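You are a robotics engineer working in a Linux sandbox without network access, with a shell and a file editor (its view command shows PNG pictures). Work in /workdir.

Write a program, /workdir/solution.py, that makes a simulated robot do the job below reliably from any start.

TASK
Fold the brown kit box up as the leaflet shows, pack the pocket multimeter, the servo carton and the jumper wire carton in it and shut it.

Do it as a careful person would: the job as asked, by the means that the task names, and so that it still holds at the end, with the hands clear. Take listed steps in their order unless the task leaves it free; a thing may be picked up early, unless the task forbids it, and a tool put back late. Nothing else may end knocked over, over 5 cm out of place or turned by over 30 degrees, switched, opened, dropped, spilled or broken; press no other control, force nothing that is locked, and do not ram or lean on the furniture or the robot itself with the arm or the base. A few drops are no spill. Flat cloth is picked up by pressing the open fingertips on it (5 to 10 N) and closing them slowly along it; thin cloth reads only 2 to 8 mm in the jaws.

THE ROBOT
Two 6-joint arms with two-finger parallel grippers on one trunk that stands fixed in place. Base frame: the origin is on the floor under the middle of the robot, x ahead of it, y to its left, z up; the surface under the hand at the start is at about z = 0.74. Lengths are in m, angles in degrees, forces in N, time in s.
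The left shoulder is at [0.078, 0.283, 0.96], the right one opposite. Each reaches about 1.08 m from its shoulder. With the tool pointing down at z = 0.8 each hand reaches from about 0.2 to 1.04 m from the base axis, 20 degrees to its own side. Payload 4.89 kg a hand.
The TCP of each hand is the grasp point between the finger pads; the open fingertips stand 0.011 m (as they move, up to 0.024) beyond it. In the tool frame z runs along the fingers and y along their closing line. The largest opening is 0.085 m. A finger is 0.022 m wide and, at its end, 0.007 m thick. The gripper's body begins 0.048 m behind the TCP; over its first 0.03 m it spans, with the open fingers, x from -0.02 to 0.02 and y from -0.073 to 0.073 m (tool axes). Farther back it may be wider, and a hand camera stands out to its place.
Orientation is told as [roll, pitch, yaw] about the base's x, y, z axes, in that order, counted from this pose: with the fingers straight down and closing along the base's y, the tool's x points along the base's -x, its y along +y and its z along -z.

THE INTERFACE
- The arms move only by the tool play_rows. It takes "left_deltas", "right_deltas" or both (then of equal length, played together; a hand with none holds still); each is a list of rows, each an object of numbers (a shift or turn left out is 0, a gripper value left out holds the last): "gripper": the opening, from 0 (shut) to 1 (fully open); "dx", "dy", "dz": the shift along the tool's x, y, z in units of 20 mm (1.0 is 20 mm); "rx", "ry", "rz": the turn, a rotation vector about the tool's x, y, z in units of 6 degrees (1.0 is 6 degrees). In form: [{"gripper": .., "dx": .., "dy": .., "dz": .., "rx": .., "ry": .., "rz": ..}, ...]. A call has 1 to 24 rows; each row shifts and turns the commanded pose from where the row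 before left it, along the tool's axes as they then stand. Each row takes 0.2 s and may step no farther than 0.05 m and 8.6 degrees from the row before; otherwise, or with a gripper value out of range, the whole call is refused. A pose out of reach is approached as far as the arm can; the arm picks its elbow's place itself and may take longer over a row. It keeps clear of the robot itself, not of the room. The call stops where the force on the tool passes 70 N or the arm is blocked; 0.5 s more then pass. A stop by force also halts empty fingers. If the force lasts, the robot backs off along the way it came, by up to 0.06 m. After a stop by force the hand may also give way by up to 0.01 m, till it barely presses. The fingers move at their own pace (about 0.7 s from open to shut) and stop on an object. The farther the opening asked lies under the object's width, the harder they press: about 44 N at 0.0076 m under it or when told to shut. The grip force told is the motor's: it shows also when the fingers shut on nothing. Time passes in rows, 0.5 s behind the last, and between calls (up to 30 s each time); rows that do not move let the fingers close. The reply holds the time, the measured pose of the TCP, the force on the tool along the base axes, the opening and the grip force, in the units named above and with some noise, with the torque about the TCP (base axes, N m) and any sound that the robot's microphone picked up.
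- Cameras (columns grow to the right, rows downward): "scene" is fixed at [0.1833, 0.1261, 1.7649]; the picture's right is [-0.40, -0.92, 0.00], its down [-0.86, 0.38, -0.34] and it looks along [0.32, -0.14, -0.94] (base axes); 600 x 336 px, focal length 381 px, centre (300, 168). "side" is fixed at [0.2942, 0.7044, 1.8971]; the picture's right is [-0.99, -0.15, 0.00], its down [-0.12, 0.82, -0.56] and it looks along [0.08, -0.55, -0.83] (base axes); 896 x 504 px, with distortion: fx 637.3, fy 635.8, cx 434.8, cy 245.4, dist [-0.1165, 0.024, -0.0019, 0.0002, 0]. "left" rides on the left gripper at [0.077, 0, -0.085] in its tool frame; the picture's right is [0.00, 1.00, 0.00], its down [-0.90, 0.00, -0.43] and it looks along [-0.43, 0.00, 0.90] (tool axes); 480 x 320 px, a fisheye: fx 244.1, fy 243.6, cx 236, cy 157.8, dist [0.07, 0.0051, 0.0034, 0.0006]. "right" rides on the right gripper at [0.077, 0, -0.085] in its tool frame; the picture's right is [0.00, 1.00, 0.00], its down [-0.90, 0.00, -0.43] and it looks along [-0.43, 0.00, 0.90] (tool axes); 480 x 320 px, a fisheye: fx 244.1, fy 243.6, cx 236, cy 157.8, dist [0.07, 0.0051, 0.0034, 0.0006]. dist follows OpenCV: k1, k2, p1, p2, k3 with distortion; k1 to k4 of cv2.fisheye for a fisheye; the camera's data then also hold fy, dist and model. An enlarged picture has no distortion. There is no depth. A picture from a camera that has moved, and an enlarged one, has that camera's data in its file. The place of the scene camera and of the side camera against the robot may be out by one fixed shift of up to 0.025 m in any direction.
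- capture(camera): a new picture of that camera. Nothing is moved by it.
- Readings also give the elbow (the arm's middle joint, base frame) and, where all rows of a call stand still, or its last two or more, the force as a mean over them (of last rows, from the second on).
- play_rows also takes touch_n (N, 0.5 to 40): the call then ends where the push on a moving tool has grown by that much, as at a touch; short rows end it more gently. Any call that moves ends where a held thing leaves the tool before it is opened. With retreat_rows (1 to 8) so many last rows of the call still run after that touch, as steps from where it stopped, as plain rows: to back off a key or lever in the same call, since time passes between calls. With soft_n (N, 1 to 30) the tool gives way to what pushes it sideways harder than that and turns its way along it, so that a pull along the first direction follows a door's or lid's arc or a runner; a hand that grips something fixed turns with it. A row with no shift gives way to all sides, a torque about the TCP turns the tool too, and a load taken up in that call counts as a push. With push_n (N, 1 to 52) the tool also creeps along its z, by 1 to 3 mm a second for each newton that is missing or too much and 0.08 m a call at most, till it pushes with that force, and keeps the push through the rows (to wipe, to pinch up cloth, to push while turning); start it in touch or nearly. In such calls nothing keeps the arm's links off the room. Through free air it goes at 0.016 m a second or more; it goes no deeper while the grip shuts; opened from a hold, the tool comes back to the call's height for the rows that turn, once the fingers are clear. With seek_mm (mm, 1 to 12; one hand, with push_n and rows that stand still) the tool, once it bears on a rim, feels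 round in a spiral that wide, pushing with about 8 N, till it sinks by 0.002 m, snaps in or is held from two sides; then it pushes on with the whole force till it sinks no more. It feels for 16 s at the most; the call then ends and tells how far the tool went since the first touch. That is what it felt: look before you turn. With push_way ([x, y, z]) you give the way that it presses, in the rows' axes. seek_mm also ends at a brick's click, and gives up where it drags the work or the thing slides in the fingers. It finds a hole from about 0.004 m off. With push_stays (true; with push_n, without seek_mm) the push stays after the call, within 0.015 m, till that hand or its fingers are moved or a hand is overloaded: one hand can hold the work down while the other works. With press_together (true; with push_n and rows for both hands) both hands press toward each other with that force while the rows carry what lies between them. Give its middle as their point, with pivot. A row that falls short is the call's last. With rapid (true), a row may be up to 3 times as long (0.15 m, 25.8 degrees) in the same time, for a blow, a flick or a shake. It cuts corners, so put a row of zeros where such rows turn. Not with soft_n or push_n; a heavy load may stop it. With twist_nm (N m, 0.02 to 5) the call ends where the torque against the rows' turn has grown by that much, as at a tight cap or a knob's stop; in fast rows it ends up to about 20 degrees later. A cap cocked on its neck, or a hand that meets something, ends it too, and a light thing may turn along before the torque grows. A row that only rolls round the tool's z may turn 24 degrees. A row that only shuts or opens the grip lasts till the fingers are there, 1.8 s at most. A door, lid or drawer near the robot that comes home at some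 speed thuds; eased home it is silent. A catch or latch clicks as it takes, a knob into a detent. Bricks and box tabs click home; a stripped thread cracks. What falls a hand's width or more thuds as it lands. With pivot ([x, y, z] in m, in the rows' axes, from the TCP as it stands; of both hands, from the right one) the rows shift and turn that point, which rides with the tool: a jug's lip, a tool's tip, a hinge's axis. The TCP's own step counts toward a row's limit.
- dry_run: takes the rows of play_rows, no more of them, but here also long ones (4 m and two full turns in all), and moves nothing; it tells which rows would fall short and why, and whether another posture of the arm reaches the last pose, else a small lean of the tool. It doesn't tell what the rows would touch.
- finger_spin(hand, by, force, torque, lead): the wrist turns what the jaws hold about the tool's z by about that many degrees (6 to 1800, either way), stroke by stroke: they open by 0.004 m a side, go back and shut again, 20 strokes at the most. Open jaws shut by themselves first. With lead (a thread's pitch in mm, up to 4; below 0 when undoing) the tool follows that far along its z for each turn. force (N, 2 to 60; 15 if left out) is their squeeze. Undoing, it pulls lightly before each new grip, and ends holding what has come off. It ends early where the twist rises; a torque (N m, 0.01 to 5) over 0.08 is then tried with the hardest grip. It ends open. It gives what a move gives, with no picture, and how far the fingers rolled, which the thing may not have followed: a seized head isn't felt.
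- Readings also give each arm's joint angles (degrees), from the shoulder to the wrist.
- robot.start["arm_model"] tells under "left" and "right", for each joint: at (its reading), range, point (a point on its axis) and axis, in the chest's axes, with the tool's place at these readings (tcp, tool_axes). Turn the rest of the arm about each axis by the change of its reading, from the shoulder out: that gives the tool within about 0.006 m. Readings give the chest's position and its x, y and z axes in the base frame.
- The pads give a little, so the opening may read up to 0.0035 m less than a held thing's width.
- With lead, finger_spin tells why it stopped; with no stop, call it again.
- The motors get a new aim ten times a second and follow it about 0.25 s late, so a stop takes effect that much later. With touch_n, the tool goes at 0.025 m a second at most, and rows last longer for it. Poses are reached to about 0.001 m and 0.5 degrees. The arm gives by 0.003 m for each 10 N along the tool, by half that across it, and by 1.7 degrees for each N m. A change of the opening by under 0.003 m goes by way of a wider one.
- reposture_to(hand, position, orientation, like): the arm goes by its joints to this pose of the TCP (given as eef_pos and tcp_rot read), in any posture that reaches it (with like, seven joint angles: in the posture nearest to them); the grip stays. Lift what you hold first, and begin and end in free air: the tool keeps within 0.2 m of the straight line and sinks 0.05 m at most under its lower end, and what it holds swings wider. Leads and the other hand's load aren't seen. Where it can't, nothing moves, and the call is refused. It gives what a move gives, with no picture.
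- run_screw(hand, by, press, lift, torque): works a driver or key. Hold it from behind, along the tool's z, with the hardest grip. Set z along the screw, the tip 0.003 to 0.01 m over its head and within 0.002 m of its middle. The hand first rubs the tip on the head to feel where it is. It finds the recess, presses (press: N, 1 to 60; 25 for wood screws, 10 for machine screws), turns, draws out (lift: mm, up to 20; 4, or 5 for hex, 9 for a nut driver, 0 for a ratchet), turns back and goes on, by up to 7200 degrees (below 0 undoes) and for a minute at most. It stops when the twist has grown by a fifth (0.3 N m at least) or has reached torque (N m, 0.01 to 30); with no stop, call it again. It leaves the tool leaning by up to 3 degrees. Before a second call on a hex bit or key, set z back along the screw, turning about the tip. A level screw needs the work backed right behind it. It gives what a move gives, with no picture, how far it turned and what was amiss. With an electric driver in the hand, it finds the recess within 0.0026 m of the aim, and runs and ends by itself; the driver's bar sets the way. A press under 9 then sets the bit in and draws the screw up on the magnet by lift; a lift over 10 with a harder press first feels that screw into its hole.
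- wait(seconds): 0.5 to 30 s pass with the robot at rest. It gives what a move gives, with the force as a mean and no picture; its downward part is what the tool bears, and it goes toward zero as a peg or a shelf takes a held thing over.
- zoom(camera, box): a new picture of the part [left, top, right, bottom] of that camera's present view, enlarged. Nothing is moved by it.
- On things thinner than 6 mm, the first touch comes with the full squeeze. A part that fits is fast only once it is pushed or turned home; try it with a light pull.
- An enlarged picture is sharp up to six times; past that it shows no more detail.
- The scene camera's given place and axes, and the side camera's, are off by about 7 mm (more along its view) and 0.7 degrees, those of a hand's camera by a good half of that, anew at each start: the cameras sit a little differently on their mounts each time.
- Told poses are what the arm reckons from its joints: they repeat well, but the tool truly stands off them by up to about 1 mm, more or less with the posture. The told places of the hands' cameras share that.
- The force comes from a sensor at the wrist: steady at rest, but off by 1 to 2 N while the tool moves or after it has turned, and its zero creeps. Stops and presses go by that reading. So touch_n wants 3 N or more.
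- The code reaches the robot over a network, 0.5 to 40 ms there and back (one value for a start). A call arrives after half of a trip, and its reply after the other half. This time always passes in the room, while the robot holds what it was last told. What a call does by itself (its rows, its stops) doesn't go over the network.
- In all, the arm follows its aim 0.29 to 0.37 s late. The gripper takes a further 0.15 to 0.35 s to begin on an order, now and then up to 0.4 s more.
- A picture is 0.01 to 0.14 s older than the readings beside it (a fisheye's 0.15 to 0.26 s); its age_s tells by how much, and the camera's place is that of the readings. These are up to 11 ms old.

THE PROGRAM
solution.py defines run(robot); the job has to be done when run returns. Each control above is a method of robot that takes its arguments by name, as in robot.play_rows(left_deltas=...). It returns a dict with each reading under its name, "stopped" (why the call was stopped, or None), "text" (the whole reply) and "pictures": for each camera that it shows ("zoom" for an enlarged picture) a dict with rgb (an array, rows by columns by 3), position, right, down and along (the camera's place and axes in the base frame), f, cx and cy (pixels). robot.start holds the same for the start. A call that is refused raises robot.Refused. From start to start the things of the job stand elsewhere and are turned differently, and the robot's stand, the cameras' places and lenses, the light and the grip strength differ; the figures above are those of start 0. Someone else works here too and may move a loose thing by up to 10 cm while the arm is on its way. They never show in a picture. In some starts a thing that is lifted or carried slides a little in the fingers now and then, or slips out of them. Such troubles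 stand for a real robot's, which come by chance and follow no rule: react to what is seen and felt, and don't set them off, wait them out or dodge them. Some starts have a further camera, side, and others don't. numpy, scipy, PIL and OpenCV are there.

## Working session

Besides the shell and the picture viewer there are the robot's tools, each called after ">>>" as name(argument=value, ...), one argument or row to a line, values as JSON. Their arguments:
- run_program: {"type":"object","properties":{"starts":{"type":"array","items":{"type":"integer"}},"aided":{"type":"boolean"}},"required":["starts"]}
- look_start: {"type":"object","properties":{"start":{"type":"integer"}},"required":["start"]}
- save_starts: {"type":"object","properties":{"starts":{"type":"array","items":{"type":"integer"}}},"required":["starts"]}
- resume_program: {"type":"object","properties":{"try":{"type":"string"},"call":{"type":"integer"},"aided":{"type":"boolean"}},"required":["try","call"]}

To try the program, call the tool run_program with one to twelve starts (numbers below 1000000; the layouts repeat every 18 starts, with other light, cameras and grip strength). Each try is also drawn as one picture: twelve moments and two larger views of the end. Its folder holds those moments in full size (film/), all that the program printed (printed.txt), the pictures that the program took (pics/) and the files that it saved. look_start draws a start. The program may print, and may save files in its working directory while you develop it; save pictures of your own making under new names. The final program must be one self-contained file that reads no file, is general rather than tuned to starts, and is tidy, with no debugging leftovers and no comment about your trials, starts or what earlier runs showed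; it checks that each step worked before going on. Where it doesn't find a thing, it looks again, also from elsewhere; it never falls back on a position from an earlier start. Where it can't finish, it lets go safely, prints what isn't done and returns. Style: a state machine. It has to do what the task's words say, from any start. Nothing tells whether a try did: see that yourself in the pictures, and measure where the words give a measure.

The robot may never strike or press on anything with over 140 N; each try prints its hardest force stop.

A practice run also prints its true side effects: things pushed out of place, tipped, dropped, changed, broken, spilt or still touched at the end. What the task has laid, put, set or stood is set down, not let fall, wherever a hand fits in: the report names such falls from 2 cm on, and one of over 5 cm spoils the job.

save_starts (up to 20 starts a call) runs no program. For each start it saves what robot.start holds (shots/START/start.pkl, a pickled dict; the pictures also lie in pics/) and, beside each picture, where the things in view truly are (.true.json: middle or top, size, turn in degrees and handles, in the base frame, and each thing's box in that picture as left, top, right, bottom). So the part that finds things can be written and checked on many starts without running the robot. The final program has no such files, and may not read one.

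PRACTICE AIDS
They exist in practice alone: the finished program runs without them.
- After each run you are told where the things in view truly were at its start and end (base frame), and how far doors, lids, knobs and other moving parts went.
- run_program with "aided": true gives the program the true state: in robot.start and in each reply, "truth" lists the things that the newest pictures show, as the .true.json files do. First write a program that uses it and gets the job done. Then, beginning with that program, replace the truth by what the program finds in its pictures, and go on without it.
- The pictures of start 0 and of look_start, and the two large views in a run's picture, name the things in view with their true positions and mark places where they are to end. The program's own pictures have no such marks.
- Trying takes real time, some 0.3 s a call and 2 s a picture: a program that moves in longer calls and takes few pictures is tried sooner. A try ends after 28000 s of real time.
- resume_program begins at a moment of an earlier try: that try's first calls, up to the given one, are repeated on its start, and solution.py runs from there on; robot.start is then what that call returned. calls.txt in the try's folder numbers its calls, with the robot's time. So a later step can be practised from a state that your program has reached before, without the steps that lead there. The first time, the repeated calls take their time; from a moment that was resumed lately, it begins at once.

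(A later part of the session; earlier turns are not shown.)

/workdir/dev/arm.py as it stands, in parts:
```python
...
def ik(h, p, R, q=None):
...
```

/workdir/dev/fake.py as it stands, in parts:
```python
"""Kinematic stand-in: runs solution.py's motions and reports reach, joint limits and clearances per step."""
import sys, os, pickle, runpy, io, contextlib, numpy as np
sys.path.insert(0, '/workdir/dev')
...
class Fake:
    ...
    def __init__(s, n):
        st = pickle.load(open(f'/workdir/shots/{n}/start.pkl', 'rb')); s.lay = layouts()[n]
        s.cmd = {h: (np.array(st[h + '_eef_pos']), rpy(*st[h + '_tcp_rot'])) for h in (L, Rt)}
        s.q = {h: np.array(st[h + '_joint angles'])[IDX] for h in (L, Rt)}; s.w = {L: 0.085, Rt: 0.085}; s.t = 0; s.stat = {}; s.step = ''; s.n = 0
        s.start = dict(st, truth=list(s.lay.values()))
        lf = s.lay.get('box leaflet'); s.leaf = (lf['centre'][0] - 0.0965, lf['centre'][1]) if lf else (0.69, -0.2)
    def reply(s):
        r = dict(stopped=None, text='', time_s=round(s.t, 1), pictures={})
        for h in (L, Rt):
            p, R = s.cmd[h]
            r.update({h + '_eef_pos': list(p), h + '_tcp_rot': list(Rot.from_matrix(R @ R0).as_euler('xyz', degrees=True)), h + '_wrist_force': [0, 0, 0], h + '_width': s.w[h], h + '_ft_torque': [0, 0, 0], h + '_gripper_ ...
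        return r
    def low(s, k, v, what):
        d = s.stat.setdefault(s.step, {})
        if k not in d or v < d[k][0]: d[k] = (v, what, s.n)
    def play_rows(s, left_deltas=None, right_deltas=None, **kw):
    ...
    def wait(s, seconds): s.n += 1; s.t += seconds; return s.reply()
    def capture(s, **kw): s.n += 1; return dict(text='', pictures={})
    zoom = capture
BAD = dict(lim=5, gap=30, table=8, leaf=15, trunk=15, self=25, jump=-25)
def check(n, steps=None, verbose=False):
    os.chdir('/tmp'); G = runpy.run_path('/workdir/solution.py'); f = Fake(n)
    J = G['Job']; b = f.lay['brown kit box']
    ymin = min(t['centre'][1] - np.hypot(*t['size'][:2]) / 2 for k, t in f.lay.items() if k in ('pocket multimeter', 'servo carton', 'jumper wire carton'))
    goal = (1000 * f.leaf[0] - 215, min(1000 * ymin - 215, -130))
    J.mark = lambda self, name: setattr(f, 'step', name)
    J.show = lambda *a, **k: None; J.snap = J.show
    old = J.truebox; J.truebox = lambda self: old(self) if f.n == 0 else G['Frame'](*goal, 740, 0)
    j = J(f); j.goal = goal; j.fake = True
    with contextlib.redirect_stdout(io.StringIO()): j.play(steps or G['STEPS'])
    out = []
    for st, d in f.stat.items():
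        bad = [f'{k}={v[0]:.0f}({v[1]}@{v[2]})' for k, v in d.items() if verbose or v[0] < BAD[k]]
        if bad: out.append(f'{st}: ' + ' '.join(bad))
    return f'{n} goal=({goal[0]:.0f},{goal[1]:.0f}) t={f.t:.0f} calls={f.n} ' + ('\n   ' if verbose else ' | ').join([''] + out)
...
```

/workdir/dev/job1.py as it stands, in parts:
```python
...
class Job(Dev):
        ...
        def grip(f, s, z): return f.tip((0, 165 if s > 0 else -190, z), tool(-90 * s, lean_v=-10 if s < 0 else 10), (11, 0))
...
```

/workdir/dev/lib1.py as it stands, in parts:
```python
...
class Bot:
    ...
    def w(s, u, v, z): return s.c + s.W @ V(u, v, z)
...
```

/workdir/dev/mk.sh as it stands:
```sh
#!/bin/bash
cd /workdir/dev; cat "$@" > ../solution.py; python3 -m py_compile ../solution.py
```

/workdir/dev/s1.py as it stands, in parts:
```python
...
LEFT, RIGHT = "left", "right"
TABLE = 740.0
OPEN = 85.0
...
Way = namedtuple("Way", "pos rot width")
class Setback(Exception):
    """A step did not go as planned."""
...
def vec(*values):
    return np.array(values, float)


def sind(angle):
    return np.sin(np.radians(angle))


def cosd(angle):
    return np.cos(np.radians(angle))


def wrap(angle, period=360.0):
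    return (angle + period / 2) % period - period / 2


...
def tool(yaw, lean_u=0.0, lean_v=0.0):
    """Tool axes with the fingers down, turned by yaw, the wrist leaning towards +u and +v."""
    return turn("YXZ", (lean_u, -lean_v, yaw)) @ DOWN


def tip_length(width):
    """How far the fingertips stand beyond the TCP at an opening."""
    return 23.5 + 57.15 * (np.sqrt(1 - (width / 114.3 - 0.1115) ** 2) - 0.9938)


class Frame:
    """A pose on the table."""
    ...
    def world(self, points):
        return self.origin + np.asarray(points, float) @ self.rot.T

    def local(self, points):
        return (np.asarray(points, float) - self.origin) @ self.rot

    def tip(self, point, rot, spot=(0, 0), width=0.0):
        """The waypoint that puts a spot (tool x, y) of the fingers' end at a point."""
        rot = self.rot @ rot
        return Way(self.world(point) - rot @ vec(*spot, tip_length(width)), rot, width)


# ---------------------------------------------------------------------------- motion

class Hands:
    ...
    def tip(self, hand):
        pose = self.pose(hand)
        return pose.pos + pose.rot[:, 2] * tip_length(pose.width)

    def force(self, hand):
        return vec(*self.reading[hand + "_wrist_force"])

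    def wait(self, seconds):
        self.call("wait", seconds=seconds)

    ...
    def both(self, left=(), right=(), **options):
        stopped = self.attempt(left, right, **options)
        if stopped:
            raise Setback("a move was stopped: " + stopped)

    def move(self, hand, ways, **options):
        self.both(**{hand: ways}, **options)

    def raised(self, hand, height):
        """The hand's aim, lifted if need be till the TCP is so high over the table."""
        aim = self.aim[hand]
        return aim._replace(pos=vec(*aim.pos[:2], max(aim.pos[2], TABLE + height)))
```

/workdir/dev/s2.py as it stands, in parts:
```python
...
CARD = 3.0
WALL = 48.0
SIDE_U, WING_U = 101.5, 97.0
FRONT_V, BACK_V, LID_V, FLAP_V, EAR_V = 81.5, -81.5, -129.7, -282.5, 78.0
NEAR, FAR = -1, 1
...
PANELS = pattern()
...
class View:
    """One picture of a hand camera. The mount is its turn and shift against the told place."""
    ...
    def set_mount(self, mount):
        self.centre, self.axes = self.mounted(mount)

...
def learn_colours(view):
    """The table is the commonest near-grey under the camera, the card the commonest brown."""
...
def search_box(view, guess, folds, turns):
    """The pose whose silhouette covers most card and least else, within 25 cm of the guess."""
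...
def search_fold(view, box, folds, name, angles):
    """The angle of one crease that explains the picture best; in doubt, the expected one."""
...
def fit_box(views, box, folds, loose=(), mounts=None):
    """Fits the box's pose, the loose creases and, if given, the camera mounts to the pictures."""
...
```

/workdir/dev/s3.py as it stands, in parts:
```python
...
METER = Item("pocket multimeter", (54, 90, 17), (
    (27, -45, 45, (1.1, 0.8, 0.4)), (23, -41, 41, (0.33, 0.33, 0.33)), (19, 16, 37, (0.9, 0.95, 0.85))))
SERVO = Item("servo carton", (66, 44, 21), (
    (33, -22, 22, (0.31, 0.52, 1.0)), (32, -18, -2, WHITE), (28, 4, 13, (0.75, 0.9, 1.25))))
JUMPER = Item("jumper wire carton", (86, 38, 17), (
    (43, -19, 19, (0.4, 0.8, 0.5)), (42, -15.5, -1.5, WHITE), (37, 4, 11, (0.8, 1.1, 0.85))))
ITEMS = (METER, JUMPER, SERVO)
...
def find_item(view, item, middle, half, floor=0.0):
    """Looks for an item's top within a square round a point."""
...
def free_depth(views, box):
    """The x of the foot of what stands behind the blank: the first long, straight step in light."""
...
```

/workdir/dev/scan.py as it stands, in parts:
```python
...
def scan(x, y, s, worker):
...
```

```bash
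cd /workdir/dev; python3 - <<'E'
s=open('s1.py').read()
a=s.index('    def tip(self, point, rot'); b=s.index('# ---------------------------------------------------------------------------- motion')
s=s[:a]+'''    def tip(self, point, yaw, lean=(0, 0), edge=(0, 0), width=0.0):
        """The waypoint that puts a spot of the fingers' end at a point.

        The spot lies off the middle by edge, counted along u and v before the tool leans.
        """
        rot = self.rot @ tool(yaw, *lean)
        spot = vec(*edge, 0) @ tool(yaw) + vec(0, 0, tip_length(width))
        return Way(self.world(point) - rot @ spot, rot, width)


'''+s[b:]
s=s.replace('''    def raised(self, hand, height):''','''    def grip(self, hand, width, rows=6):
        self.move(hand, [self.aim[hand]._replace(width=width)] * rows)

    def body(self, hand):
        """Spheres that cover a hand's fingers, then the rest of its arm up to the elbow."""
        pose = self.pose(hand)
        fingers = [(pose.pos + pose.rot @ vec(0, side * (pose.width / 2 + out), z), radius)
                   for side in (1, -1) for out, z, radius in
                   ((4, tip_length(pose.width) - 8, 15), (6, -12, 17), (12, -30, 22), (14, -50, 28))]
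        wrist = pose.pos - 250 * pose.rot[:, 2]
        arm = [(pose.pos + pose.rot @ vec(x, 0, z), 50) for x, z in
               ((0, -75), (60, -100), (0, -120), (0, -165), (0, -210))]
        elbow = 1000 * vec(*self.reading[hand + "_elbow"])
        return fingers, arm + [(point, 110) for point in np.linspace(wrist, elbow, 6)]

    def raised(self, hand, height):''')
open('s1.py','w').write(s)
E
cat > s4.py <<'E'
# ---------------------------------------------------------------------------- the job

FINGER = 11.0
TRAVEL = 110.0
SIDE_YAW = {NEAR: -180, FAR: 0}
NOMINAL = {"front": 90.0, "top": 90.0, "inner": 90.0}


def other(hand):
    return LEFT if hand == RIGHT else RIGHT


class Cell:
    """What the robot knows of the box and the items, and the skills that the steps share."""

    def __init__(self, robot):
        self.hands = Hands(robot)
        self.mounts = {LEFT: np.zeros(6), RIGHT: np.zeros(6)}
        self.colours = {}
        self.box, self.folds, self.items = None, {}, {}
        self.pressing = {}

    # -- seeing

    def pictures(self, *hands):
        """Takes pictures once the arms have come to rest."""
        self.hands.wait(0.5)
        views = []
        for hand in hands:
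            picture = self.hands.call("capture", camera=hand)["pictures"][hand]
            view = View(picture, hand, self.hands.body(hand)[0] + sum(self.hands.body(other(hand)), []))
            view.set_mount(self.mounts[hand])
            if hand in self.colours:
                view.table, view.card = self.colours[hand]
            views.append(view)
        return views

    def read_box(self, view, scan):
        """Fits the box to a picture; the creases in scan may stand anywhere in their ranges."""
        def attempt(box):
            folds = dict(self.folds)
            for name, angles in 2 * list(scan.items()):
                folds[name] = search_fold(view, box, folds, name, angles)
            return fit_box([view], box, folds, [name for name in folds if name not in self.fixed()])

        sighting = attempt(self.box)
        if sighting.match < 0.6:
            found = search_box(view, self.box, self.folds, np.arange(-48, 49, 3.0))
            found = search_box(view, found, self.folds, np.arange(-6, 7, 2.0))
            sighting = max(sighting, attempt(found), key=lambda result: result.match)
        return sighting

    def fixed(self):
        return NOMINAL if self.folds.get("inner") == 90 else ()

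    def look(self, hand, v, scan=None, u=0.0, height=220.0):
        """Looks at the box from above, from a second place too if need be."""
        yaw = -90 if hand == LEFT else 90
        for rise in (0, 70):
            self.hands.move(hand, [self.hands.raised(hand, TRAVEL + 20),
                                   self.box.tip((u, v - rise * yaw / 180, height + rise), yaw)])
            self.pressing.pop(hand, None)
            view, = self.pictures(hand)
            sighting = self.read_box(view, scan or {})
            if sighting.match >= 0.55:
                self.box, self.folds = sighting.box, sighting.folds
                return view
        raise Setback("the box is not to be seen as expected")

    # -- shared skills

    def clear(self, *hands, height=TRAVEL + 20):
        self.hands.both(**{hand: [self.hands.raised(hand, height)] for hand in hands})
        for hand in hands:
            self.pressing.pop(hand, None)

    def hold(self, hand, u, v, lean=None, over=TRAVEL):
        """Presses a panel on the table with the shut fingers, leaning away from the other hand."""
        if self.pressing.get(hand) == (u, v):
            return
        yaw = -90 if hand == LEFT else 90
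        lean = lean or (0, -35 * np.sign(yaw))

        def at(z):
            return self.box.tip((u, v, z), yaw, lean, FINGER * np.sign(lean) * (lean[0] == 0))

        self.hands.move(hand, [self.hands.raised(hand, over), at(over), at(12)])
        self.hands.move(hand, [at(-10)], step=5)
        if self.box.local(self.hands.pose(hand).pos - at(CARD).pos + self.box.origin)[2] > 6:
            raise Setback("the holding finger stands on something")
        self.pressing[hand] = (u, v)

    def pry(self, hand, reach, depth):
        """Bends a flat panel up by the friction of a fingertip that pushes on its edge.

        reach(x, z) is the waypoint for the finger's face at x out from the crease and z up.
        """
        self.hands.move(hand, [self.hands.raised(hand, TRAVEL), reach(depth + 6, 90), reach(depth + 6, 6)])
        self.hands.move(hand, [reach(depth + 6, 0.3), reach(depth - 6, 0.3)], step=3)
        self.hands.move(hand, [reach((depth - 6) * cosd(angle), (depth - 6) * sind(angle) + 0.3)
                               for angle in range(5, 46, 5)])

    def flip(self, hand, name, along, depth, yaw, top, dwell, lean):
        """Folds a side panel up, and so far beyond upright that it springs back to upright."""
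        panel = PANELS[name]
        out = panel.out[:2]
        hinge = panel.hinge[:2] * np.abs(out) + along * np.abs(out[::-1])

        def reach(x, z, share=0.0):
            slant = np.interp(share, (0, 1), lean)
            return self.box.tip((*(hinge + out * x), z + 7 * abs(sind(lean[0])) * (1 - share)),
                                yaw, (0, slant), -FINGER * out)

        def arc(angle):
            share = np.interp(angle, (50, 90), (0, 1))
            if angle <= 90:
                radius = depth - np.interp(angle, (30, 60), (4, 1.5))
                return reach(radius * cosd(angle) + 1.5 * sind(angle), radius * sind(angle) - 6.5, share)
            radius = depth - 9
            return reach(radius * cosd(angle) + 1.5 * sind(angle),
                         1.5 + radius * sind(angle) - 1.5 * cosd(angle), share)

        if self.folds.get(name, 0) < 15:
            self.pry(hand, reach, depth)
            approach = [reach(depth - 3, 0.67 * depth), reach(depth + 7, 0.5 * depth)]
        else:
            approach = [self.hands.raised(hand, TRAVEL), reach(depth + 7, 90), reach(depth + 7, 30)]
        self.hands.move(hand, approach + [reach(depth + 7, 7)], step=12)
        angles = (20, 20, 27, 34, 41, 48, 55, 62, 70, 80, 90, *np.linspace(100, top, 2 + (top - 100) // 9))
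        self.hands.move(hand, [arc(angle) for angle in angles], step=7)
        if dwell:
            self.hands.wait(dwell)
        self.hands.move(hand, [arc(angle) for angle in np.linspace(top, 95, 4)]
                        + [reach(18, depth - 3, 1), reach(18, 90, 1)], step=15)

    def swing(self, hand, path, angles, pull):
        """Leads the pinched lid round the back crease, keeping it just taut; returns the new pull."""
        for start, end in zip(angles, angles[1:]):
            self.hands.move(hand, [path(angle, pull) for angle in np.linspace(start, end, 5)[1:]], step=22)
            outward = self.box.rot @ vec(0, -cosd(end), sind(end))
            give = (self.hands.pose(hand).pos - self.hands.aim[hand].pos) @ outward
            pull += np.clip(give + 1.5, -5, 2)
        return pull

    def expect(self, name, least):
        if self.folds.get(name, 0) < least:
            raise Setback(f"{name} stands at {self.folds.get(name, 0):.0f} degrees only")


class Job(Cell):
    """The state machine. Each state does one step, checks it and names the next state."""

    def survey(self):
        """Finds the blank, the items and the free room, and calibrates the hand cameras."""
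        hands, ahead = self.hands, Frame(400, 0, 0)
        self.clear(LEFT, RIGHT, height=370)
        for shift in (-60, -200, 120):
            hands.both([ahead.tip((0, shift + 190, 350), 0, (8, 0), width=OPEN)],
                       [ahead.tip((0, shift - 190, 350), 0, (8, 0), width=OPEN)])
            views = self.pictures(LEFT, RIGHT)
            colours = {view.hand: learn_colours(view) for view in views}
            if None in colours.values():
                continue
            for view in views:
                view.table, view.card = colours[view.hand]
            guess = search_box(views[1], Frame(420, shift - 100, 0), {}, np.arange(-180, 180, 4.0))
            sighting = fit_box(views, guess, {}, mounts=dict(self.mounts))
            if sighting.match > 0.6:
                break
        else:
            raise Setback("the blank was not found")
        self.colours, middle = colours, Frame(sighting.box.x, sighting.box.y, 0)
        hands.both([middle.tip((0, 140, 300), -90, width=OPEN)], [middle.tip((0, -240, 300), 90, width=OPEN)])
        views += self.pictures(LEFT, RIGHT)
        hands.both([middle.tip((130, 240, 300), 0, (20, 0), width=OPEN)],
                   [middle.tip((130, -120, 280), 0, (20, 0), width=OPEN)])
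        views += self.pictures(LEFT, RIGHT)
        sighting = fit_box(views, sighting.box, {}, mounts=self.mounts)
        if sighting.match < 0.7:
            raise Setback("the pictures of the blank disagree")
        self.box = sighting.box
        for item in ITEMS:
            self.items[item] = self.find_loose(item, views[::-2][::-1] + views[-2::-2])
        depth = free_depth(views, self.box) or self.box.x + 200
        nearest = min(self.footprint(item)[:, 1].min() for item in ITEMS)
        self.workplace = Frame(depth - 200, min(nearest - 215, -130), 0)
        return "square"

E
python3 - <<'E'
s=open('/workdir/dev/s4.py').read()
s=s.replace("self.find_loose(item, views[::-2][::-1] + views[-2::-2])","self.find_loose(item, views[-2::-2])")
s+='''    def find_loose(self, item, views):
        """Finds an item beside the box in the given pictures, else in new ones from other places."""
        def search(view):
            return find_item(view, item, (self.box.x + 30, self.box.y + 200), 330)

        for view in views:
            find = search(view)
            if find.match > FOUND:
                return find.pose
        for u, v, yaw in ((20, 250, 0), (150, 250, 0), (40, 330, -90), (40, 200, -90), (-40, 230, -150)):
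            place = Frame(self.box.x, self.box.y, 0).tip((u, v, 280), yaw, width=OPEN)
            self.hands.move(LEFT, [self.hands.raised(LEFT, 200), place])
            find = search(*self.pictures(LEFT))
            if find.match > FOUND:
                return find.pose
        raise Setback(f"the {item.name} was not found")

    def footprint(self, item):
        length, breadth = item.size[:2]
        return self.items[item].world([(x * length / 2, y * breadth / 2, 0) for x in (1, -1) for y in (1, -1)])

    def square(self):
        """Draws the blank with two fingertips to where both hands can work on it."""
        def fingers(pose, z):
            return (pose.tip((0, 165, z), -90, (0, 10), (0, FINGER)),
                    pose.tip((0, -190, z), 90, (0, -10), (0, -FINGER)))

        for _ in range(7):
            box, goal = self.box, self.workplace
            shift, spin = goal.origin - box.origin, wrap(goal.yaw - box.yaw)
            if abs(shift[0]) < 10 and abs(shift[1]) < 14 and abs(spin) < 3.5:
                return "sides"
            shift *= min(1.15, 90 / np.linalg.norm(shift))
            spin = np.clip(1.4 * spin, -24, 24)
            poses = [Frame(*(box.origin + share * shift)[:2], box.yaw + share * spin)
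                     for share in np.linspace(0, 1, 10)]
            self.hands.both(*zip(fingers(box, 200), fingers(box, 15)))
            self.hands.both(*zip(fingers(box, -2)), step=4)
            self.hands.both(*zip(*(fingers(pose, -2) for pose in poses[1:])))
            self.hands.both(*zip(fingers(poses[-1], 10), fingers(poses[-1], 200)))
            self.box = Frame(*(box.origin + 0.85 * shift)[:2], box.yaw + 0.6 * spin)
            self.look(LEFT, 100, height=260)
        raise Setback("the blank could not be drawn into place")

    def steady(self, hand, u, v, look_v, lean=None):
        """Holds the box down with one hand and makes sure with the other that it lies as thought."""
        if self.pressing.get(hand) != (u, v):
            before = self.box
            self.hold(hand, u, v, lean)
            self.look(other(hand), look_v)
            if np.linalg.norm(self.box.world((u, v, 0)) - before.world((u, v, 0))) > 12:
                raise Setback("the box has been moved")

    def sides(self):
        """Leaflet step 2."""
        for side in (NEAR, FAR):
            name = "side", side
            if self.folds.get(name, 0) < 78:
                self.steady(RIGHT, 0, -10, 90)
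                self.flip(LEFT, name, 20, WALL, SIDE_YAW[side], 160, 10, (0, 12))
                self.folds.update({name: 91, ("ear", side, 1): -28, ("ear", side, -1): -28})
                self.look(LEFT, 90, {name: np.arange(0, 111, 5), ("ear", side, 1): np.arange(-50, 21, 5)})
                self.expect(name, 78)
        return "ears"

    def ears(self):
        """Leaflet step 3."""
        for side, end in ((FAR, 1), (NEAR, 1), (NEAR, -1), (FAR, -1)):
            name = "ear", side, end
            if self.folds.get(name, 0) > 60:
                continue
            hold_v, look_v = (-50, 90) if end > 0 else (-175, -10)
            self.steady(RIGHT, 0, hold_v, look_v)

            def arc(angle, z=12, gap=0):
                along = vec(-side * sind(angle), end * cosd(angle))
                behind = vec(side * cosd(angle), end * sind(angle))
                spot = (vec(side * SIDE_U, end * EAR_V) + 38 * along
                        + behind * (CARD / 2 + gap + FINGER * np.abs(behind).sum()))
                return self.box.tip((*spot, z), SIDE_YAW[side], (0, 4))

            self.hands.move(LEFT, [self.hands.raised(LEFT, TRAVEL), arc(-42, 80, 8), arc(-42, 12, 8)])
            self.hands.move(LEFT, [arc(angle) for angle in np.linspace(-42, 170, 16)], step=12)
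            self.hands.move(LEFT, [arc(angle) for angle in np.linspace(170, 70, 6)]
                            + [arc(60, 12, 5), arc(60, 80, 5)], step=20)
            self.folds[name] = 87
            self.look(LEFT, look_v, {name: np.arange(-40, 101, 7)})
            self.expect(name, 60)
        return "front"

    def front(self):
        """Leaflet step 4, and the first bend of the two creases that step 5 rolls over."""
        hands = self.hands
        self.steady(RIGHT, 0, -40, 150)

        def reach(v, z, lean=0):
            return self.box.tip((0, v, z), -90, (0, lean), (0, -FINGER))

        def raising(angle):
            lean, under = np.interp(angle, (5, 25), (5, 35)), np.interp(angle, (5, 25), (6, 10))
            radius = np.interp(angle, (5, 25, 60), (95, 96, 97))
            return reach(FRONT_V + radius * cosd(angle) + 1.5 * sind(angle) - under * sind(lean),
                         radius * sind(angle) - under * cosd(lean), lean)

        def bending(angle):
            v, z = FRONT_V - 6.6 * sind(angle / 2), 49.7 + 6.6 * cosd(angle / 2)
            return reach(v - 36 * sind(angle) + 1.5 * cosd(angle), z + 36 * cosd(angle) + 1.5 * sind(angle),
                         np.interp(angle, (30, 100), (35, 5)))

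        self.pry(LEFT, lambda x, z: reach(132 + x, z), 49)
        hands.move(LEFT, [reach(175, 30), reach(188, 25), reach(188, 2.5, 5)], step=12)
        hands.move(LEFT, [raising(angle) for angle in (*np.linspace(5, 25, 7), *np.linspace(30, 90, 12))], step=10)
        hands.move(LEFT, [bending(angle) for angle in np.linspace(0, 105, 15)], step=10)
        hands.wait(6)
        hands.move(LEFT, [bending(angle) for angle in (90, 70, 50, 30)] + [reach(110, 110, 35)], step=15)
        self.folds.update(front=50, top=53, inner=9)
        self.look(LEFT, 190, {"front": np.arange(0, 81, 5), "top": np.arange(0, 81, 5)})
        self.expect("front", 35)
        self.expect("top", 30)
        return "roll"

    def roll(self):
        """Leaflet step 5: the jaws close round the front wall and roll the inner wall down."""
        hands = self.hands
        self.steady(RIGHT, 0, -40, 190)
        press, hands.clicks = hands.aim[RIGHT], 0

        def outer(v, z, lean, width=OPEN):
            return self.box.tip((0, v, z), -180, (0, lean), (0, width / 2), width)

        hands.move(LEFT, [outer(135, 140, 30), outer(135, 100, 45), outer(130, 40, 48), outer(112, 27, 48)])
        hands.move(LEFT, [outer(95, 31, 48), outer(80, 32, 48)], step=6)
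        for z, lean, width in ((32, 46, 50), (31, 26, 42), (27, 8, 34), (18, 0, 34), (9, 0, 34),
                               (9, 0, 26), (9, 4, 18), (9, 6, 10), (9, 4, 0)):
            way = outer(80.5 + max(0, 20 - width) / 4 + max(0, 28 - z) / 12, z, lean, width)
            self.insist([way] * 3, press, step=7, swing=5)
            if abs(hands.pose(LEFT).width - width) > 4:
                hands.wait(1)
        if hands.pose(LEFT).width > 14:
            raise Setback("the inner wall did not roll down")
        return "lock"

    def insist(self, ways, press, **options):
        """Moves the left hand on when card slips in its jaws, while the right keeps pressing."""
        for _ in range(4):
            stopped = self.hands.attempt(ways, [press], **options)
            if not stopped:
                return
            if "left the tool" not in stopped:
                break
        raise Setback("a move was stopped: " + stopped)

    def lock(self):
        """Brings the tabs over their slots and presses them home till both have clicked."""
        hands = self.hands
        self.steady(RIGHT, 0, -40, 150)
        press = hands.aim[RIGHT]

        def astride(u, z, lean=0, width=0.0):
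            return self.box.tip((u, 78, z), -180, (0, lean), width=width)

        for u in (0, 0, 45, -45):
            if hands.pose(LEFT).width < 1 or hands.tip(LEFT)[2] > TABLE + 30:
                hands.move(LEFT, [hands.raised(LEFT, TRAVEL), astride(u, 80, 0, 34), astride(u, 8, 0, 34)])
            for lean in (0, -3, -6):
                self.insist([astride(u, 8, lean)] * 7, press)
            self.insist([astride(u, 8, -6, 34)] * 5 + [astride(u, 8, 0, 34), astride(u, 80, 0, 34)], press)
            hands.move(LEFT, [self.box.tip((u, 79, z), -90) for z in (80, 58)])
            hands.move(LEFT, [self.box.tip((u, 79, z), -90) for z in (50, 47, 44, 41, 38, 38, 38)], step=4)
            self.note("seat")
            self.clear(LEFT)
            if hands.clicks >= 2:
                self.folds.update(NOMINAL)
                self.look(LEFT, 130)
                return "slide"
        raise Setback("the tabs did not click into their slots")

    def slide(self):
        """Draws the box towards the items, so that the left hand can reach round the lid."""
        hands = self.hands
        self.clear(RIGHT)
        hands.move(RIGHT, [self.box.tip((0, -270, 200), 90)])
        room = np.concatenate([self.grasp_room(item) for item in ITEMS])
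        room = room[np.abs(room[:, 0] - self.workplace.x) < 115]
        goal = Frame(self.workplace.x, min(room[:, 1].min(initial=0) - 90, -50), 0)
        if abs(goal.y - self.box.y) > 15 or abs(goal.x - self.box.x) > 12 or abs(self.box.yaw) > 4:
            hands.move(LEFT, [self.box.tip((0, 78, z), -180, width=30) for z in (100, 20)])
            hands.grip(LEFT, 0)
            if not 4 < hands.pose(LEFT).width < 14:
                raise Setback("the front wall is not between the fingers")
            hands.move(LEFT, [goal.tip((0, 78, 21), -180)], step=20)
            self.box = goal
            hands.grip(LEFT, 30, 4)
            self.look(LEFT, 130)
        return "back"

    def grasp_room(self, item):
        """Points round an item and round the fingers that will take it."""
        across, along = GRIP[item].across / 2, GRIP[item].along / 2
        steps = np.linspace(-1, 1, 7)
        return self.grasp_frame(item).world(
            [(x * half_x, y * half_y, 0) for half_x, half_y in ((along, across), (16, across + 40))
             for x in steps for y in steps])

    def grasp_frame(self, item):
        """The item's frame, turned so that the jaws close along its y."""
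        pose = self.items[item]
        return Frame(pose.x, pose.y, pose.yaw + GRIP[item].turn)

    def back(self):
        """Leaflet step 6: the back wall is creased upright, led by the lid's flap.

        It is then laid down again, for the wings and the flap are folded against the table.
        """
        hands = self.hands
        self.steady(LEFT, 0, -190, -270)

        def reach(x, z):
            return self.box.tip((0, FLAP_V - x, z), 90, edge=(0, FINGER))

        def fork(v, z, width=30):
            return self.box.tip((0, v, z), 0, (0, -45), (0, -width / 2), width)

        def path(angle, pull):
            lean, radius = np.interp(angle, (0, 90), (-45, 20)), BACK_V - FLAP_V + pull
            return self.box.tip((0, BACK_V - radius * cosd(angle) + 17 * sind(lean),
                                 1.5 + radius * sind(angle) + 17 * cosd(lean)), 0, (0, lean))

        if self.folds.get("flap", 0) < 12:
            self.pry(RIGHT, reach, 40)
            hands.move(RIGHT, [reach(37, 27), reach(50, 27), reach(50, 60)])
            self.folds["flap"] = 16
        hands.move(RIGHT, [fork(-345, 70)])
        self.hold(LEFT, 0, -5)
        hands.move(RIGHT, [fork(-335, 7)])
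        hands.move(RIGHT, [fork(-312, 6.5), fork(-296, 11)], step=6)
        hands.move(RIGHT, [fork(-296, 11, 15)] * 3 + [path(0, 0)] * 5)
        if hands.pose(RIGHT).width < 0.8:
            raise Setback("the flap is not between the fingers")
        pull = self.swing(RIGHT, path, (0, 6, 18, 34, 52, 72, 92), 0.0)
        self.note("back up")
        self.swing(RIGHT, path, (92, 70, 48, 28, 12, 0), pull)
        hands.wait(6)
        hands.move(RIGHT, [fork(-296, 11)] * 4 + [fork(-325, 12), fork(-345, 30), fork(-345, 90)], step=12)
        self.folds["flap"] = 25
        self.look(RIGHT, -270, {"back": np.arange(0, 41, 4), "flap": np.arange(0, 81, 5)})
        return "flap"

    def flap(self):
        """Leaflet step 7, first the flap."""
        if self.folds.get("flap", 0) < 42:
            self.steady(LEFT, -20, -165, -270)
            self.flip(RIGHT, "flap", 0, 40, 90, 115, 0, (0, 0))
            self.folds["flap"] = 56
            self.look(RIGHT, -270, {"flap": np.arange(0, 91, 5)})
            self.expect("flap", 42)
        return "wings"

    def wings(self):
        """Leaflet step 7, the two wings."""
        name = "wing", FAR
        if self.folds.get(name, 0) < 82:
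            self.steady(LEFT, -20, -165, -270)
            self.flip(RIGHT, name, -245, 40, 0, 162, 8, (0, -12))
            self.folds[name] = 94
            self.look(RIGHT, -270, {name: np.arange(0, 116, 5)})
            self.expect(name, 82)
        name = "wing", NEAR
        if self.folds.get(name, 0) < 82:
            self.clear(LEFT)
            self.hands.move(LEFT, [self.box.tip((0, -30, 150), -90)])
            self.steady(RIGHT, 40, -255, -60, (30, 0))
            self.flip(LEFT, name, -190, 40, -180, 162, 8, (10, 12))
            self.folds[name] = 94
            self.look(LEFT, -60, {name: np.arange(0, 116, 5)})
            self.expect(name, 82)
        return "lift"

    def lift(self):
        """Stands the back wall and the lid up again by the flap."""
        hands = self.hands
        self.clear(RIGHT)
        self.steady(LEFT, 0, -5, -270)

        def path(angle, pull, width=0.0, up=0.0):
            lean, radius = np.interp(angle, (15, 90), (0, 35)), BACK_V - FLAP_V + pull
            return self.box.tip((0, BACK_V - radius * cosd(angle) + 12 * sind(lean),
                                 1.5 + up + radius * sind(angle) + 12 * cosd(lean)), 0, (0, lean), width=width)

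        hands.move(RIGHT, [path(0, 8, 60, 80), path(0, 8, 60)])
        hands.move(RIGHT, [path(0, 0)] * 8)
        if hands.pose(RIGHT).width < 0.8:
            raise Setback("the flap is not between the fingers")
        pull = self.swing(RIGHT, path, (0, 6, 18, 34, 52, 72, 90), 0.0)
        hands.wait(5)
        self.note("lid up")
        pull = self.swing(RIGHT, path, (90, 70, 52), pull)
        hands.move(RIGHT, [path(52, pull, 60)] * 4 + [path(52, pull, 60, 70)])
        self.folds["back"] = 40
        hands.move(RIGHT, [self.box.tip((0, -380, 280), 0, (0, -15))])
        self.look(LEFT, 90, {"back": np.arange(0, 71, 4)}, height=280)
        self.expect("back", 22)
        return "pack"

'''
s=s.replace('''NOMINAL = {''','''FOUND = 0.6

# How an item is held (its sizes across and along the jaws, the turn of its own axes to the
# jaws') and its slot in the box (u, v and the direction of the jaws' x).
Grip = namedtuple("Grip", "across along turn slot")
GRIP = {METER: Grip(54, 90, 90, (-45, -24, 90)),
        JUMPER: Grip(38, 86, 0, (42, -31, 0)),
        SERVO: Grip(66, 44, 90, (36, 32, 90))}
NOMINAL = {''')
open('/workdir/dev/s4.py','w').write(s)
E
cat > dv.py <<'E'
import pickle, glob, sys, types, time
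np.set_printoptions(precision=1, suppress=True, linewidth=200)
_m = sys.modules['devmod'] = types.ModuleType('devmod')
for _c in (Way, Frame, Item): _c.__module__ = 'devmod'; setattr(_m, _c.__name__, _c)
TN = {'front wall': 'front', 'wall top': 'top', 'inner wall': 'inner', 'back wall': 'back', 'lid': 'lid', 'lid flap': 'flap'}
for _s, _n in ((NEAR, 'right'), (FAR, 'left')):
    TN[_n + ' side'] = ('side', _s); TN[_n + ' lid wing'] = ('wing', _s); TN[_n + ' front ear'] = ('ear', _s, 1); TN[_n + ' back ear'] = ('ear', _s, -1)
def short(k): return k if isinstance(k, str) else k[0] + ('N' if k[1] < 0 else 'F') + ('' if len(k) < 3 else 'f' if k[2] > 0 else 'b')
class DevHands(Hands):
    n = 0; pics = 0
    def __init__(self, robot):
        self.truth, self.fresh = {}, {}
        if 'left_eef_pos' in robot.start: super().__init__(robot)
        self.robot = robot
    def call(self, name, **kw):
        self.n += 1; r = super().call(name, **kw)
        self.reading = {k: v for k, v in self.reading.items() if k not in ('pictures', 'truth')}
        self.fresh = {t['name']: t for t in r.get('truth', []) or []}; self.truth.update(self.fresh)
        extra = [l for l in r['text'].split('\n') if l and not l.startswith(('left_', 'right_', 'left joints', 'right joints', 'chest', 'time_s', 'stops so far'))]
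        if extra and name != 'capture': print('   NOTE', self.n, [e[:170] for e in extra])
        if name == 'play_rows':
            for h in (LEFT, RIGHT):
                if np.linalg.norm(self.force(h)) > 58: print('   FORCE', self.n, h, self.force(h))
        return r
class DevJob(Job):
    def __init__(self, robot):
        global Hands
        old, Hands = Hands, DevHands
        super().__init__(robot); Hands = old; self.shown = {}
    def true_folds(self): return {TN[n[14:]]: t['now'] for n, t in self.hands.fresh.items() if n[14:] in TN}
    def note(self, tag):
        H = self.hands; T = self.true_folds()
        d = ' '.join(f'{short(k)}={v:.0f}' for k, v in T.items() if abs(v - self.shown.get(k, 0)) > 3); self.shown.update(T)
        print(f'[{H.n}] {tag}', *(f'{h[0]}{self.box.local(H.tip(h))} e{(H.pose(h).pos - H.aim[h].pos) @ self.box.rot} w{H.pose(h).width:.1f}' for h in (LEFT, RIGHT)), d)
    def read_box(self, view, scan):
        s = super().read_box(view, scan); H = self.hands; T = self.true_folds(); b = H.fresh.get('brown kit box'); out = ''
        if b: out = 'err %s %.1f' % (s.box.local(1000 * vec(*b['centre']))[:2], wrap(b['yaw'] - 180 - s.box.yaw))
        f = ' '.join(f'{short(k)}={s.folds.get(k, 0):.0f}' + (f'/{T[k]:.0f}' if k in T else '') for k in PANELS if k in scan or (k in T and abs(T[k] - s.folds.get(k, 0)) > 9))
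        print(f'[{H.n}] {view.hand[0]} box {s.box.x:.0f},{s.box.y:.0f},{s.box.yaw:.1f} m{s.match:.2f}', out, f); self.shown.update(T)
        with open('looks.pkl', 'ab') as o: pickle.dump((H.n, view.__dict__ | {'rgb': None, 'clear': view.clear.astype(np.uint8)}, self.box, self.folds, scan, s.box, s.folds, H.fresh), o)
        return s
    def mark(self, name):
        H = self.hands
        with open('states.pkl', 'ab') as f:
            pickle.dump((H.n, name, {k: v for k, v in self.__dict__.items() if k != 'hands'}, {k: v for k, v in H.__dict__.items() if k != 'robot'}), f)
        print(f'== {name} call={H.n} t={H.reading["time_s"]}')
    def load(self, run, call):
        with open(f'/workdir/runs/{run}/states.pkl', 'rb') as f:
            while True:
                n, k, a, b = pickle.load(f)
                if n == call: self.__dict__.update(a); self.hands.__dict__.update(b); return k
def run(robot):
    j = DevJob(robot); state = j.load(*RESUME) if RESUME else 'survey'
    while True:
        j.mark(state)
        if state == UNTIL or not hasattr(j, state): break
        try: state = getattr(j, state)()
        except Setback as e:
            print('SETBACK', e); j.note('setback'); break
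E
cat > go.sh <<'E'
#!/bin/bash
# go.sh UNTIL [run call]
cd /workdir/dev
if [ -n "$2" ]; then R="('$2', $3)"; else R=None; fi
echo "UNTIL = '$1'; RESUME = $R" > /tmp/cfg.py
./mk.sh s1.py s2.py s3.py s4.py $(ls s5.py 2>/dev/null) /tmp/cfg.py dv.py
E
chmod +x go.sh; ./go.sh pack
```

```text
(no output)
```

```bash
cd /workdir/dev; python3 - <<'E'
s=open('fake.py').read()
s=s[:s.index('def check(')]
s=s.replace("h + '_width': s.w[h],","h + '_width': max(s.w[h], 0.008), h + '_elbow': [0, 0, 1.3],").replace("return dict(text='', pictures={})","return dict(text='', pictures={LEFT_: None, Rt: None})".replace('LEFT_','L'))
s+='''def check(n, verbose=False):
    os.chdir('/tmp'); G = {}
    for part in sorted(glob.glob('/workdir/dev/s[1-5].py')): exec(compile(open(part).read(), part, 'exec'), G)
    f = Fake(n); Frame, Sighting = G['Frame'], G['Sighting']
    fr = lambda t, d=0: Frame(1000 * t['centre'][0], 1000 * t['centre'][1], G['wrap'](t['yaw'] + d))
    class V_:
        def __init__(s, hand): s.hand = hand
    class J(G['Job']):
        def pictures(s, *hands): s.hands.wait(0.5); f.pics += len(hands); return [V_(h) for h in hands]
        def read_box(s, view, scan): return Sighting(s.box, s.folds, 1, {})
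        def note(s, tag): s.hands.clicks = 2
        def find_loose(s, item, views): return s.items.get(item) or fr(f.lay[item.name])
    G['learn_colours'] = lambda v: (1, 1); G['search_box'] = lambda *a: fr(f.lay['brown kit box'], 180)
    G['fit_box'] = lambda v, b, *a, **k: Sighting(b, {}, 1, {})
    G['free_depth'] = lambda *a: 1000 * f.leaf[0] - 2 * abs(f.lay.get('box leaflet', {'yaw': -90})['yaw'] + 90)
    f.pics = 0; j = J(f); state = 'survey'
    if os.path.exists('/workdir/dev/fakehook.py'): exec(open('/workdir/dev/fakehook.py').read(), globals() | locals())
    while hasattr(j, state or ''):
        f.step = state; state = getattr(j, state)()
    out = []
    for st, d in f.stat.items():
        bad = [f'{k}={v[0]:.0f}({v[1]}@{v[2]})' for k, v in d.items() if verbose or v[0] < BAD[k]]
        if bad: out.append(f'{st}: ' + ' '.join(bad))
    return f'{n} ({j.workplace.x:.0f},{j.workplace.y:.0f},{j.box.y:.0f}) t={f.t:.0f} calls={f.n} pics={f.pics}' + ('\\n   ' if verbose else ' | ').join([''] + out)
if __name__ == '__main__':
    ns = [int(a) for a in sys.argv[1:] if a.isdigit()]
    from multiprocessing import Pool
    with Pool(2) as P:
        for r in P.starmap(check, [(n, '-v' in sys.argv) for n in ns], 1): print(r)
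'''
s=s.replace('import sys, os,','import glob, sys, os,').replace("else (0.69, -0.2)","else (0.704, -0.3)")
open('fake2.py','w').write(s)
E
time python3 fake2.py 0 10 14 9
```

```text
0 (426,-130,-90) t=408 calls=194 pics=30 | front: gap=21(fb-box@70) | wings: gap=26(w3-upper@166)
10 (397,-259,-167) t=399 calls=188 pics=29 | sides: gap=14(w2-upper@18) | ears: gap=-23(box-upper@54) | front: gap=21(fb-box@64) | wings: gap=-25(w3-upper@160)
14 (352,-172,-90) t=399 calls=188 pics=29 | ears: gap=-5(box-upper@54) | front: gap=21(fb-box@64) | wings: gap=-11(w2-upper@160)
9 (498,-130,-90) t=398 calls=188 pics=29 | front: gap=21(fb-box@64)
real	0m9.919s
user	0m17.062s
sys	0m0.656s
```

```bash
cd /workdir/dev; sed -i 's/min(room\[:, 1\].min(initial=0) - 90, -50)/room[:, 1].min(initial=60) - 90/' s4.py; cat > /tmp/sc.py <<'E'
import sys; sys.path.insert(0,'/workdir/dev')
import arm, numpy as np
G={}
for p in '1': exec(open(f'/workdir/dev/s{p}.py').read(),G)
Frame=G['Frame']
def q(h,w): return arm.ik(h,w.pos/1000,w.rot)
def qq(h,b,pt,yaw,lean,edge=(0,0)):
    x=None
    for k in (0,.33,.66,1): w=b.tip(pt,yaw*k,np.array(lean)*k,edge); x=arm.ik(h,w.pos/1000,w.rot,x)
    return x
def gap(b,lefts,hold):
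    u,v,lean,yaw=hold; qr=qq('right',b,(u,v,0),yaw,lean)
    if qr is None: return None
    return min((arm.clear(qq('left',b,*l),qr) for l in lefts))
cases={'side':([(397,-259),(352,-172),(378,-211),(498,-130)],lambda ly,lu:[((-167,20,0),ly,(lu,0)),((-76,20,16),ly,(lu,12))],[(0,-10,(0,-35),90),(0,-10,(15,-30),90)]),
 'ear':([(397,-259),(352,-172),(378,-211),(498,-130)],lambda ly,lu:[((-140,-90,12),ly,(lu,4)),((-115,-122,12),ly,(lu,4)),((-50,-85,12),ly,(lu,4)),((-82,-40,12),ly,(lu,4))],[(0,-175,(0,-35),90),(30,-175,(20,-20),90),(40,-175,(30,0),90),(50,-190,(20,-10),90),(60,-150,(25,0),90)]),
 'wing':([(397,-164),(352,-33),(378,-98),(498,-30)],lambda ly,lu:[((-155,-190,0),ly,(lu,10)),((-78,-190,12),ly,(lu,12))],[(40,-255,(30,0),90),(60,-200,(30,0),90),(60,-160,(30,10),90),(60,-160,(35,0),0)])}
for k,(boxes,L,holds) in cases.items():
    for ly,lu in ((-180,0),(-180,8),(-90,0)):
        for h in holds: print(k,ly,lu,h,[(lambda g:g and '%d %s-%s'%(1000*g[0],g[1],g[2]))(gap(Frame(*b,0),L(ly,lu),h)) for b in boxes])
E
python3 /tmp/sc.py
```

```text
side -180 0 (0, -10, (0, -35), 90) ['23 w3-upper', '34 kn-kn', '34 kn-kn', '34 kn-kn']
side -180 0 (0, -10, (15, -30), 90) ['29 w3-upper', '34 kn-kn', '34 kn-kn', '34 kn-kn']
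side -180 8 (0, -10, (0, -35), 90) ['29 kn-kn', '29 kn-kn', '29 kn-kn', '29 kn-kn']
side -180 8 (0, -10, (15, -30), 90) ['25 kn-kn', '25 kn-kn', '25 kn-kn', '25 kn-kn']
side -90 0 (0, -10, (0, -35), 90) ['23 w3-upper', '47 kn-box', '46 w2-upper', '47 kn-box']
side -90 0 (0, -10, (15, -30), 90) ['29 w3-upper', '51 box-kn', '51 box-kn', '51 box-kn']
ear -180 0 (0, -175, (0, -35), 90) ['-10 w2-upper', '0 w2-upper', '-4 w2-upper', '53 cam-box']
ear -180 0 (30, -175, (20, -20), 90) ['0 w2-upper', '8 w3-upper', '6 w3-upper', '61 cam-box']
ear -180 0 (40, -175, (30, 0), 90) ['10 w2-upper', '16 w3-upper', '17 w3-upper', '49 cam-box']
ear -180 0 (50, -190, (20, -10), 90) ['4 w2-upper', '12 w3-upper', '11 w3-upper', '66 cam-box']
ear -180 0 (60, -150, (25, 0), 90) ['15 w2-upper', '22 w3-upper', '24 w3-upper', '38 cam-kn']
ear -180 8 (0, -175, (0, -35), 90) ['22 w2-upper', '22 w3-upper', '26 w3-upper', '47 cam-box']
ear -180 8 (30, -175, (20, -20), 90) ['29 w2-upper', '41 w3-upper', '40 w2-upper', '54 cam-box']
ear -180 8 (40, -175, (30, 0), 90) ['33 cam-box', '33 cam-box', '33 cam-box', '33 cam-box']
ear -180 8 (50, -190, (20, -10), 90) ['33 w2-upper', '46 w3-upper', '45 w2-upper', '55 cam-box']
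ear -180 8 (60, -150, (25, 0), 90) ['18 w2-w2', '26 w2-w2', '22 w2-w2', '28 cam-box']
ear -90 0 (0, -175, (0, -35), 90) ['-10 w2-upper', '0 w2-upper', '-4 w2-upper', '61 box-box']
ear -90 0 (30, -175, (20, -20), 90) ['0 w2-upper', '8 w3-upper', '6 w3-upper', '73 box-kn']
ear -90 0 (40, -175, (30, 0), 90) ['10 w2-upper', '16 w3-upper', '17 w3-upper', '69 kn-kn']
ear -90 0 (50, -190, (20, -10), 90) ['4 w2-upper', '12 w3-upper', '11 w3-upper', '85 box-kn']
ear -90 0 (60, -150, (25, 0), 90) ['15 w2-upper', '22 w3-upper', '24 w3-upper', '52 kn-kn']
wing -180 0 (40, -255, (30, 0), 90) ['15 w2-upper', '58 cam-kn', '28 w3-upper', '58 cam-kn']
wing -180 0 (60, -200, (30, 0), 90) ['23 w2-upper', '35 cam-kn', '33 w3-upper', '35 cam-kn']
wing -180 0 (60, -160, (30, 10), 90) ['29 cam-kn', '29 cam-kn', '29 cam-kn', '29 cam-kn']
wing -180 0 (60, -160, (35, 0), 0) ['25 w2-upper', '26 cam-cam', '26 cam-cam', '26 cam-cam']
wing -180 8 (40, -255, (30, 0), 90) ['43 w2-upper', '50 cam-kn', '50 cam-kn', '50 cam-kn']
wing -180 8 (60, -200, (30, 0), 90) ['17 cam-kn', '17 cam-kn', '17 cam-kn', '17 cam-kn']
wing -180 8 (60, -160, (30, 10), 90) ['10 cam-kn', '10 cam-kn', '10 cam-kn', '10 cam-kn']
wing -180 8 (60, -160, (35, 0), 0) ['15 cam-cam', '15 cam-cam', '15 cam-cam', '15 cam-cam']
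wing -90 0 (40, -255, (30, 0), 90) ['15 w2-upper', '58 w2-upper', '28 w3-upper', '72 kn-kn']
wing -90 0 (60, -200, (30, 0), 90) ['23 w2-upper', '57 kn-kn', '33 w3-upper', '57 kn-kn']
wing -90 0 (60, -160, (30, 10), 90) ['36 w2-upper', '56 kn-kn', '44 w3-upper', '56 kn-kn']
wing -90 0 (60, -160, (35, 0), 0) ['25 w2-upper', '57 w3-upper', '32 w3-upper', '67 kn-cam']
```

```bash
cd /workdir/dev; python3 - <<'E'
s=open('s4.py').read()
s=s.replace("def flip(self, hand, name, along, depth, yaw, top, dwell, lean):","def flip(self, hand, name, along, depth, yaw, top, dwell, leans):")
s=s.replace('''            slant = np.interp(share, (0, 1), lean)
            return self.box.tip((*(hinge + out * x), z + 7 * abs(sind(lean[0])) * (1 - share)),
                                yaw, (0, slant), -FINGER * out)''','''            lean = vec(*leans[0]) * (1 - share) + vec(*leans[1]) * share
            return self.box.tip((*(hinge + out * x), z + 7 * abs(sind(leans[0][1])) * (1 - share)),
                                yaw, lean, -FINGER * out)''')
s=s.replace("160, 10, (0, 12))","160, 10, ((3 if side == NEAR else 0, 0), (0, 12)))").replace("115, 0, (0, 0))","115, 0, ((0, 0), (0, 0)))").replace("162, 8, (0, -12))","162, 8, ((0, 0), (0, -12)))").replace("162, 8, (10, 12))","162, 8, ((3, 0), (0, 12)))")
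s=s.replace("((FAR, 1), (NEAR, 1), (NEAR, -1), (FAR, -1))","((FAR, -1), (NEAR, -1), (NEAR, 1), (FAR, 1))")
s=s.replace("SIDE_YAW[side], (0, 4))","SIDE_YAW[side], (11 if (side, end) == (NEAR, -1) else 0, 4))")
s=s.replace("self.steady(RIGHT, 0, -40,","self.steady(RIGHT, 0, -50,").replace("self.steady(RIGHT, 40, -255, -60, (30, 0))","self.steady(RIGHT, 55, -225, -60, (30, 0))")
s=s.replace("goal = Frame(self.workplace.x, room","goal = Frame(self.workplace.x + 8, room")
open('s4.py','w').write(s)
E
time python3 fake2.py $(seq 0 17)
```

```text
0 (426,-130,-30) t=405 calls=190 pics=29
1 (409,-130,-30) t=396 calls=184 pics=28
2 (398,-130,-30) t=405 calls=190 pics=29 | wings: gap=28(w3-upper@162)
3 (378,-211,-99) t=395 calls=184 pics=28 | ears: gap=-2(box-upper@45) | wings: gap=-6(w3-upper@156)
4 (436,-240,-109) t=405 calls=190 pics=29 | square: lim=-0(r2@9) self=8(rw2-upper@9) | wings: gap=17(w2-upper@162)
5 (370,-198,-73) t=405 calls=190 pics=29 | ears: gap=-3(box-upper@51) | wings: gap=-4(w3-upper@162)
6 (444,-162,-75) t=396 calls=184 pics=28
7 (454,-184,-96) t=395 calls=184 pics=28 | wings: gap=29(w2-upper@156)
8 (476,-130,-30) t=395 calls=184 pics=28
9 (498,-130,-30) t=395 calls=184 pics=28
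10 (397,-259,-167) t=395 calls=184 pics=28 | sides: gap=25(w2-upper@18) | ears: gap=1(box-upper@45) | wings: gap=-26(w2-upper@156)
11 (466,-132,-42) t=388 calls=178 pics=27
12 (416,-195,-109) t=405 calls=190 pics=29 | square: lim=1(r2@9) self=17(rw2-upper@9) | wings: gap=10(w2-upper@162)
13 (478,-130,-30) t=396 calls=184 pics=28
14 (352,-172,-35) t=396 calls=184 pics=28 | ears: gap=4(box-upper@45) | wings: gap=5(w3-upper@156)
15 (504,-218,-119) t=395 calls=184 pics=28 | ears: lim=-99(left no ik@40)
16 (420,-186,-61) t=396 calls=184 pics=28 | wings: gap=25(w3-upper@156)
17 (446,-130,-30) t=395 calls=184 pics=28
real	0m39.809s
user	1m16.568s
sys	0m0.586s
```

```bash
cd /workdir/dev; python3 - <<'E'
s=open('fake2.py').read()
s=s.replace("d[k] = (v, what, s.n)","d[k] = (v, what + (s.where() if k in ('gap', 'lim', 'self', 'leaf', 'table', 'trunk') and v < BAD[k] else ''), s.n)")
s=s.replace("    def low(s,","""    def where(s):
        b = s.job.box
        return '' if b is None else ''.join(' %s[%.0f,%.0f,%.0f y%.0f]' % (h[0], *b.local(1000 * (s.cmd[h][0] + 0.023 * s.cmd[h][1][:, 2])), Rot.from_matrix(s.cmd[h][1] @ R0).as_euler('YXZ', degrees=True)[2]) for h in (L, Rt))
    def low(s,""").replace("j = J(f);","j = f.job = J(f);")
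open('fake2.py','w').write(s)
E
python3 fake2.py 3 4 10 15
```

```text
3 (378,-211,-99) t=395 calls=184 pics=28 | ears: gap=-2(box-upper l[-145,-89,80 y178] r[0,-166,-3 y88]@45) | wings: gap=-6(w3-upper l[-154,-190,91 y-180] r[55,-225,-10 y90]@156)
4 (436,-240,-109) t=405 calls=190 pics=29 | square: lim=-0(r2 l[-0,154,0 y-118] r[-0,-179,0 y62]@9) self=8(rw2-upper l[-0,154,0 y-118] r[-0,-179,0 y62]@9) | wings: gap=17(w2-upper l[-154,-190,91 y-180] r[55,-225,-10 y90]@162)
10 (397,-259,-167) t=395 calls=184 pics=28 | sides: gap=25(w2-upper l[-166,20,91 y178] r[0,-1,-3 y88]@18) | ears: gap=1(box-upper l[-145,-89,80 y178] r[0,-166,-3 y88]@45) | wings: gap=-26(w2-upper l[-154,-190,91 y-180] r[55,-225,-10 y90]@156)
15 (504,-218,-119) t=395 calls=184 pics=28 | ears: lim=-99(left no ik l[146,-89,80 y0] r[-0,-166,-3 y90]@40)
```

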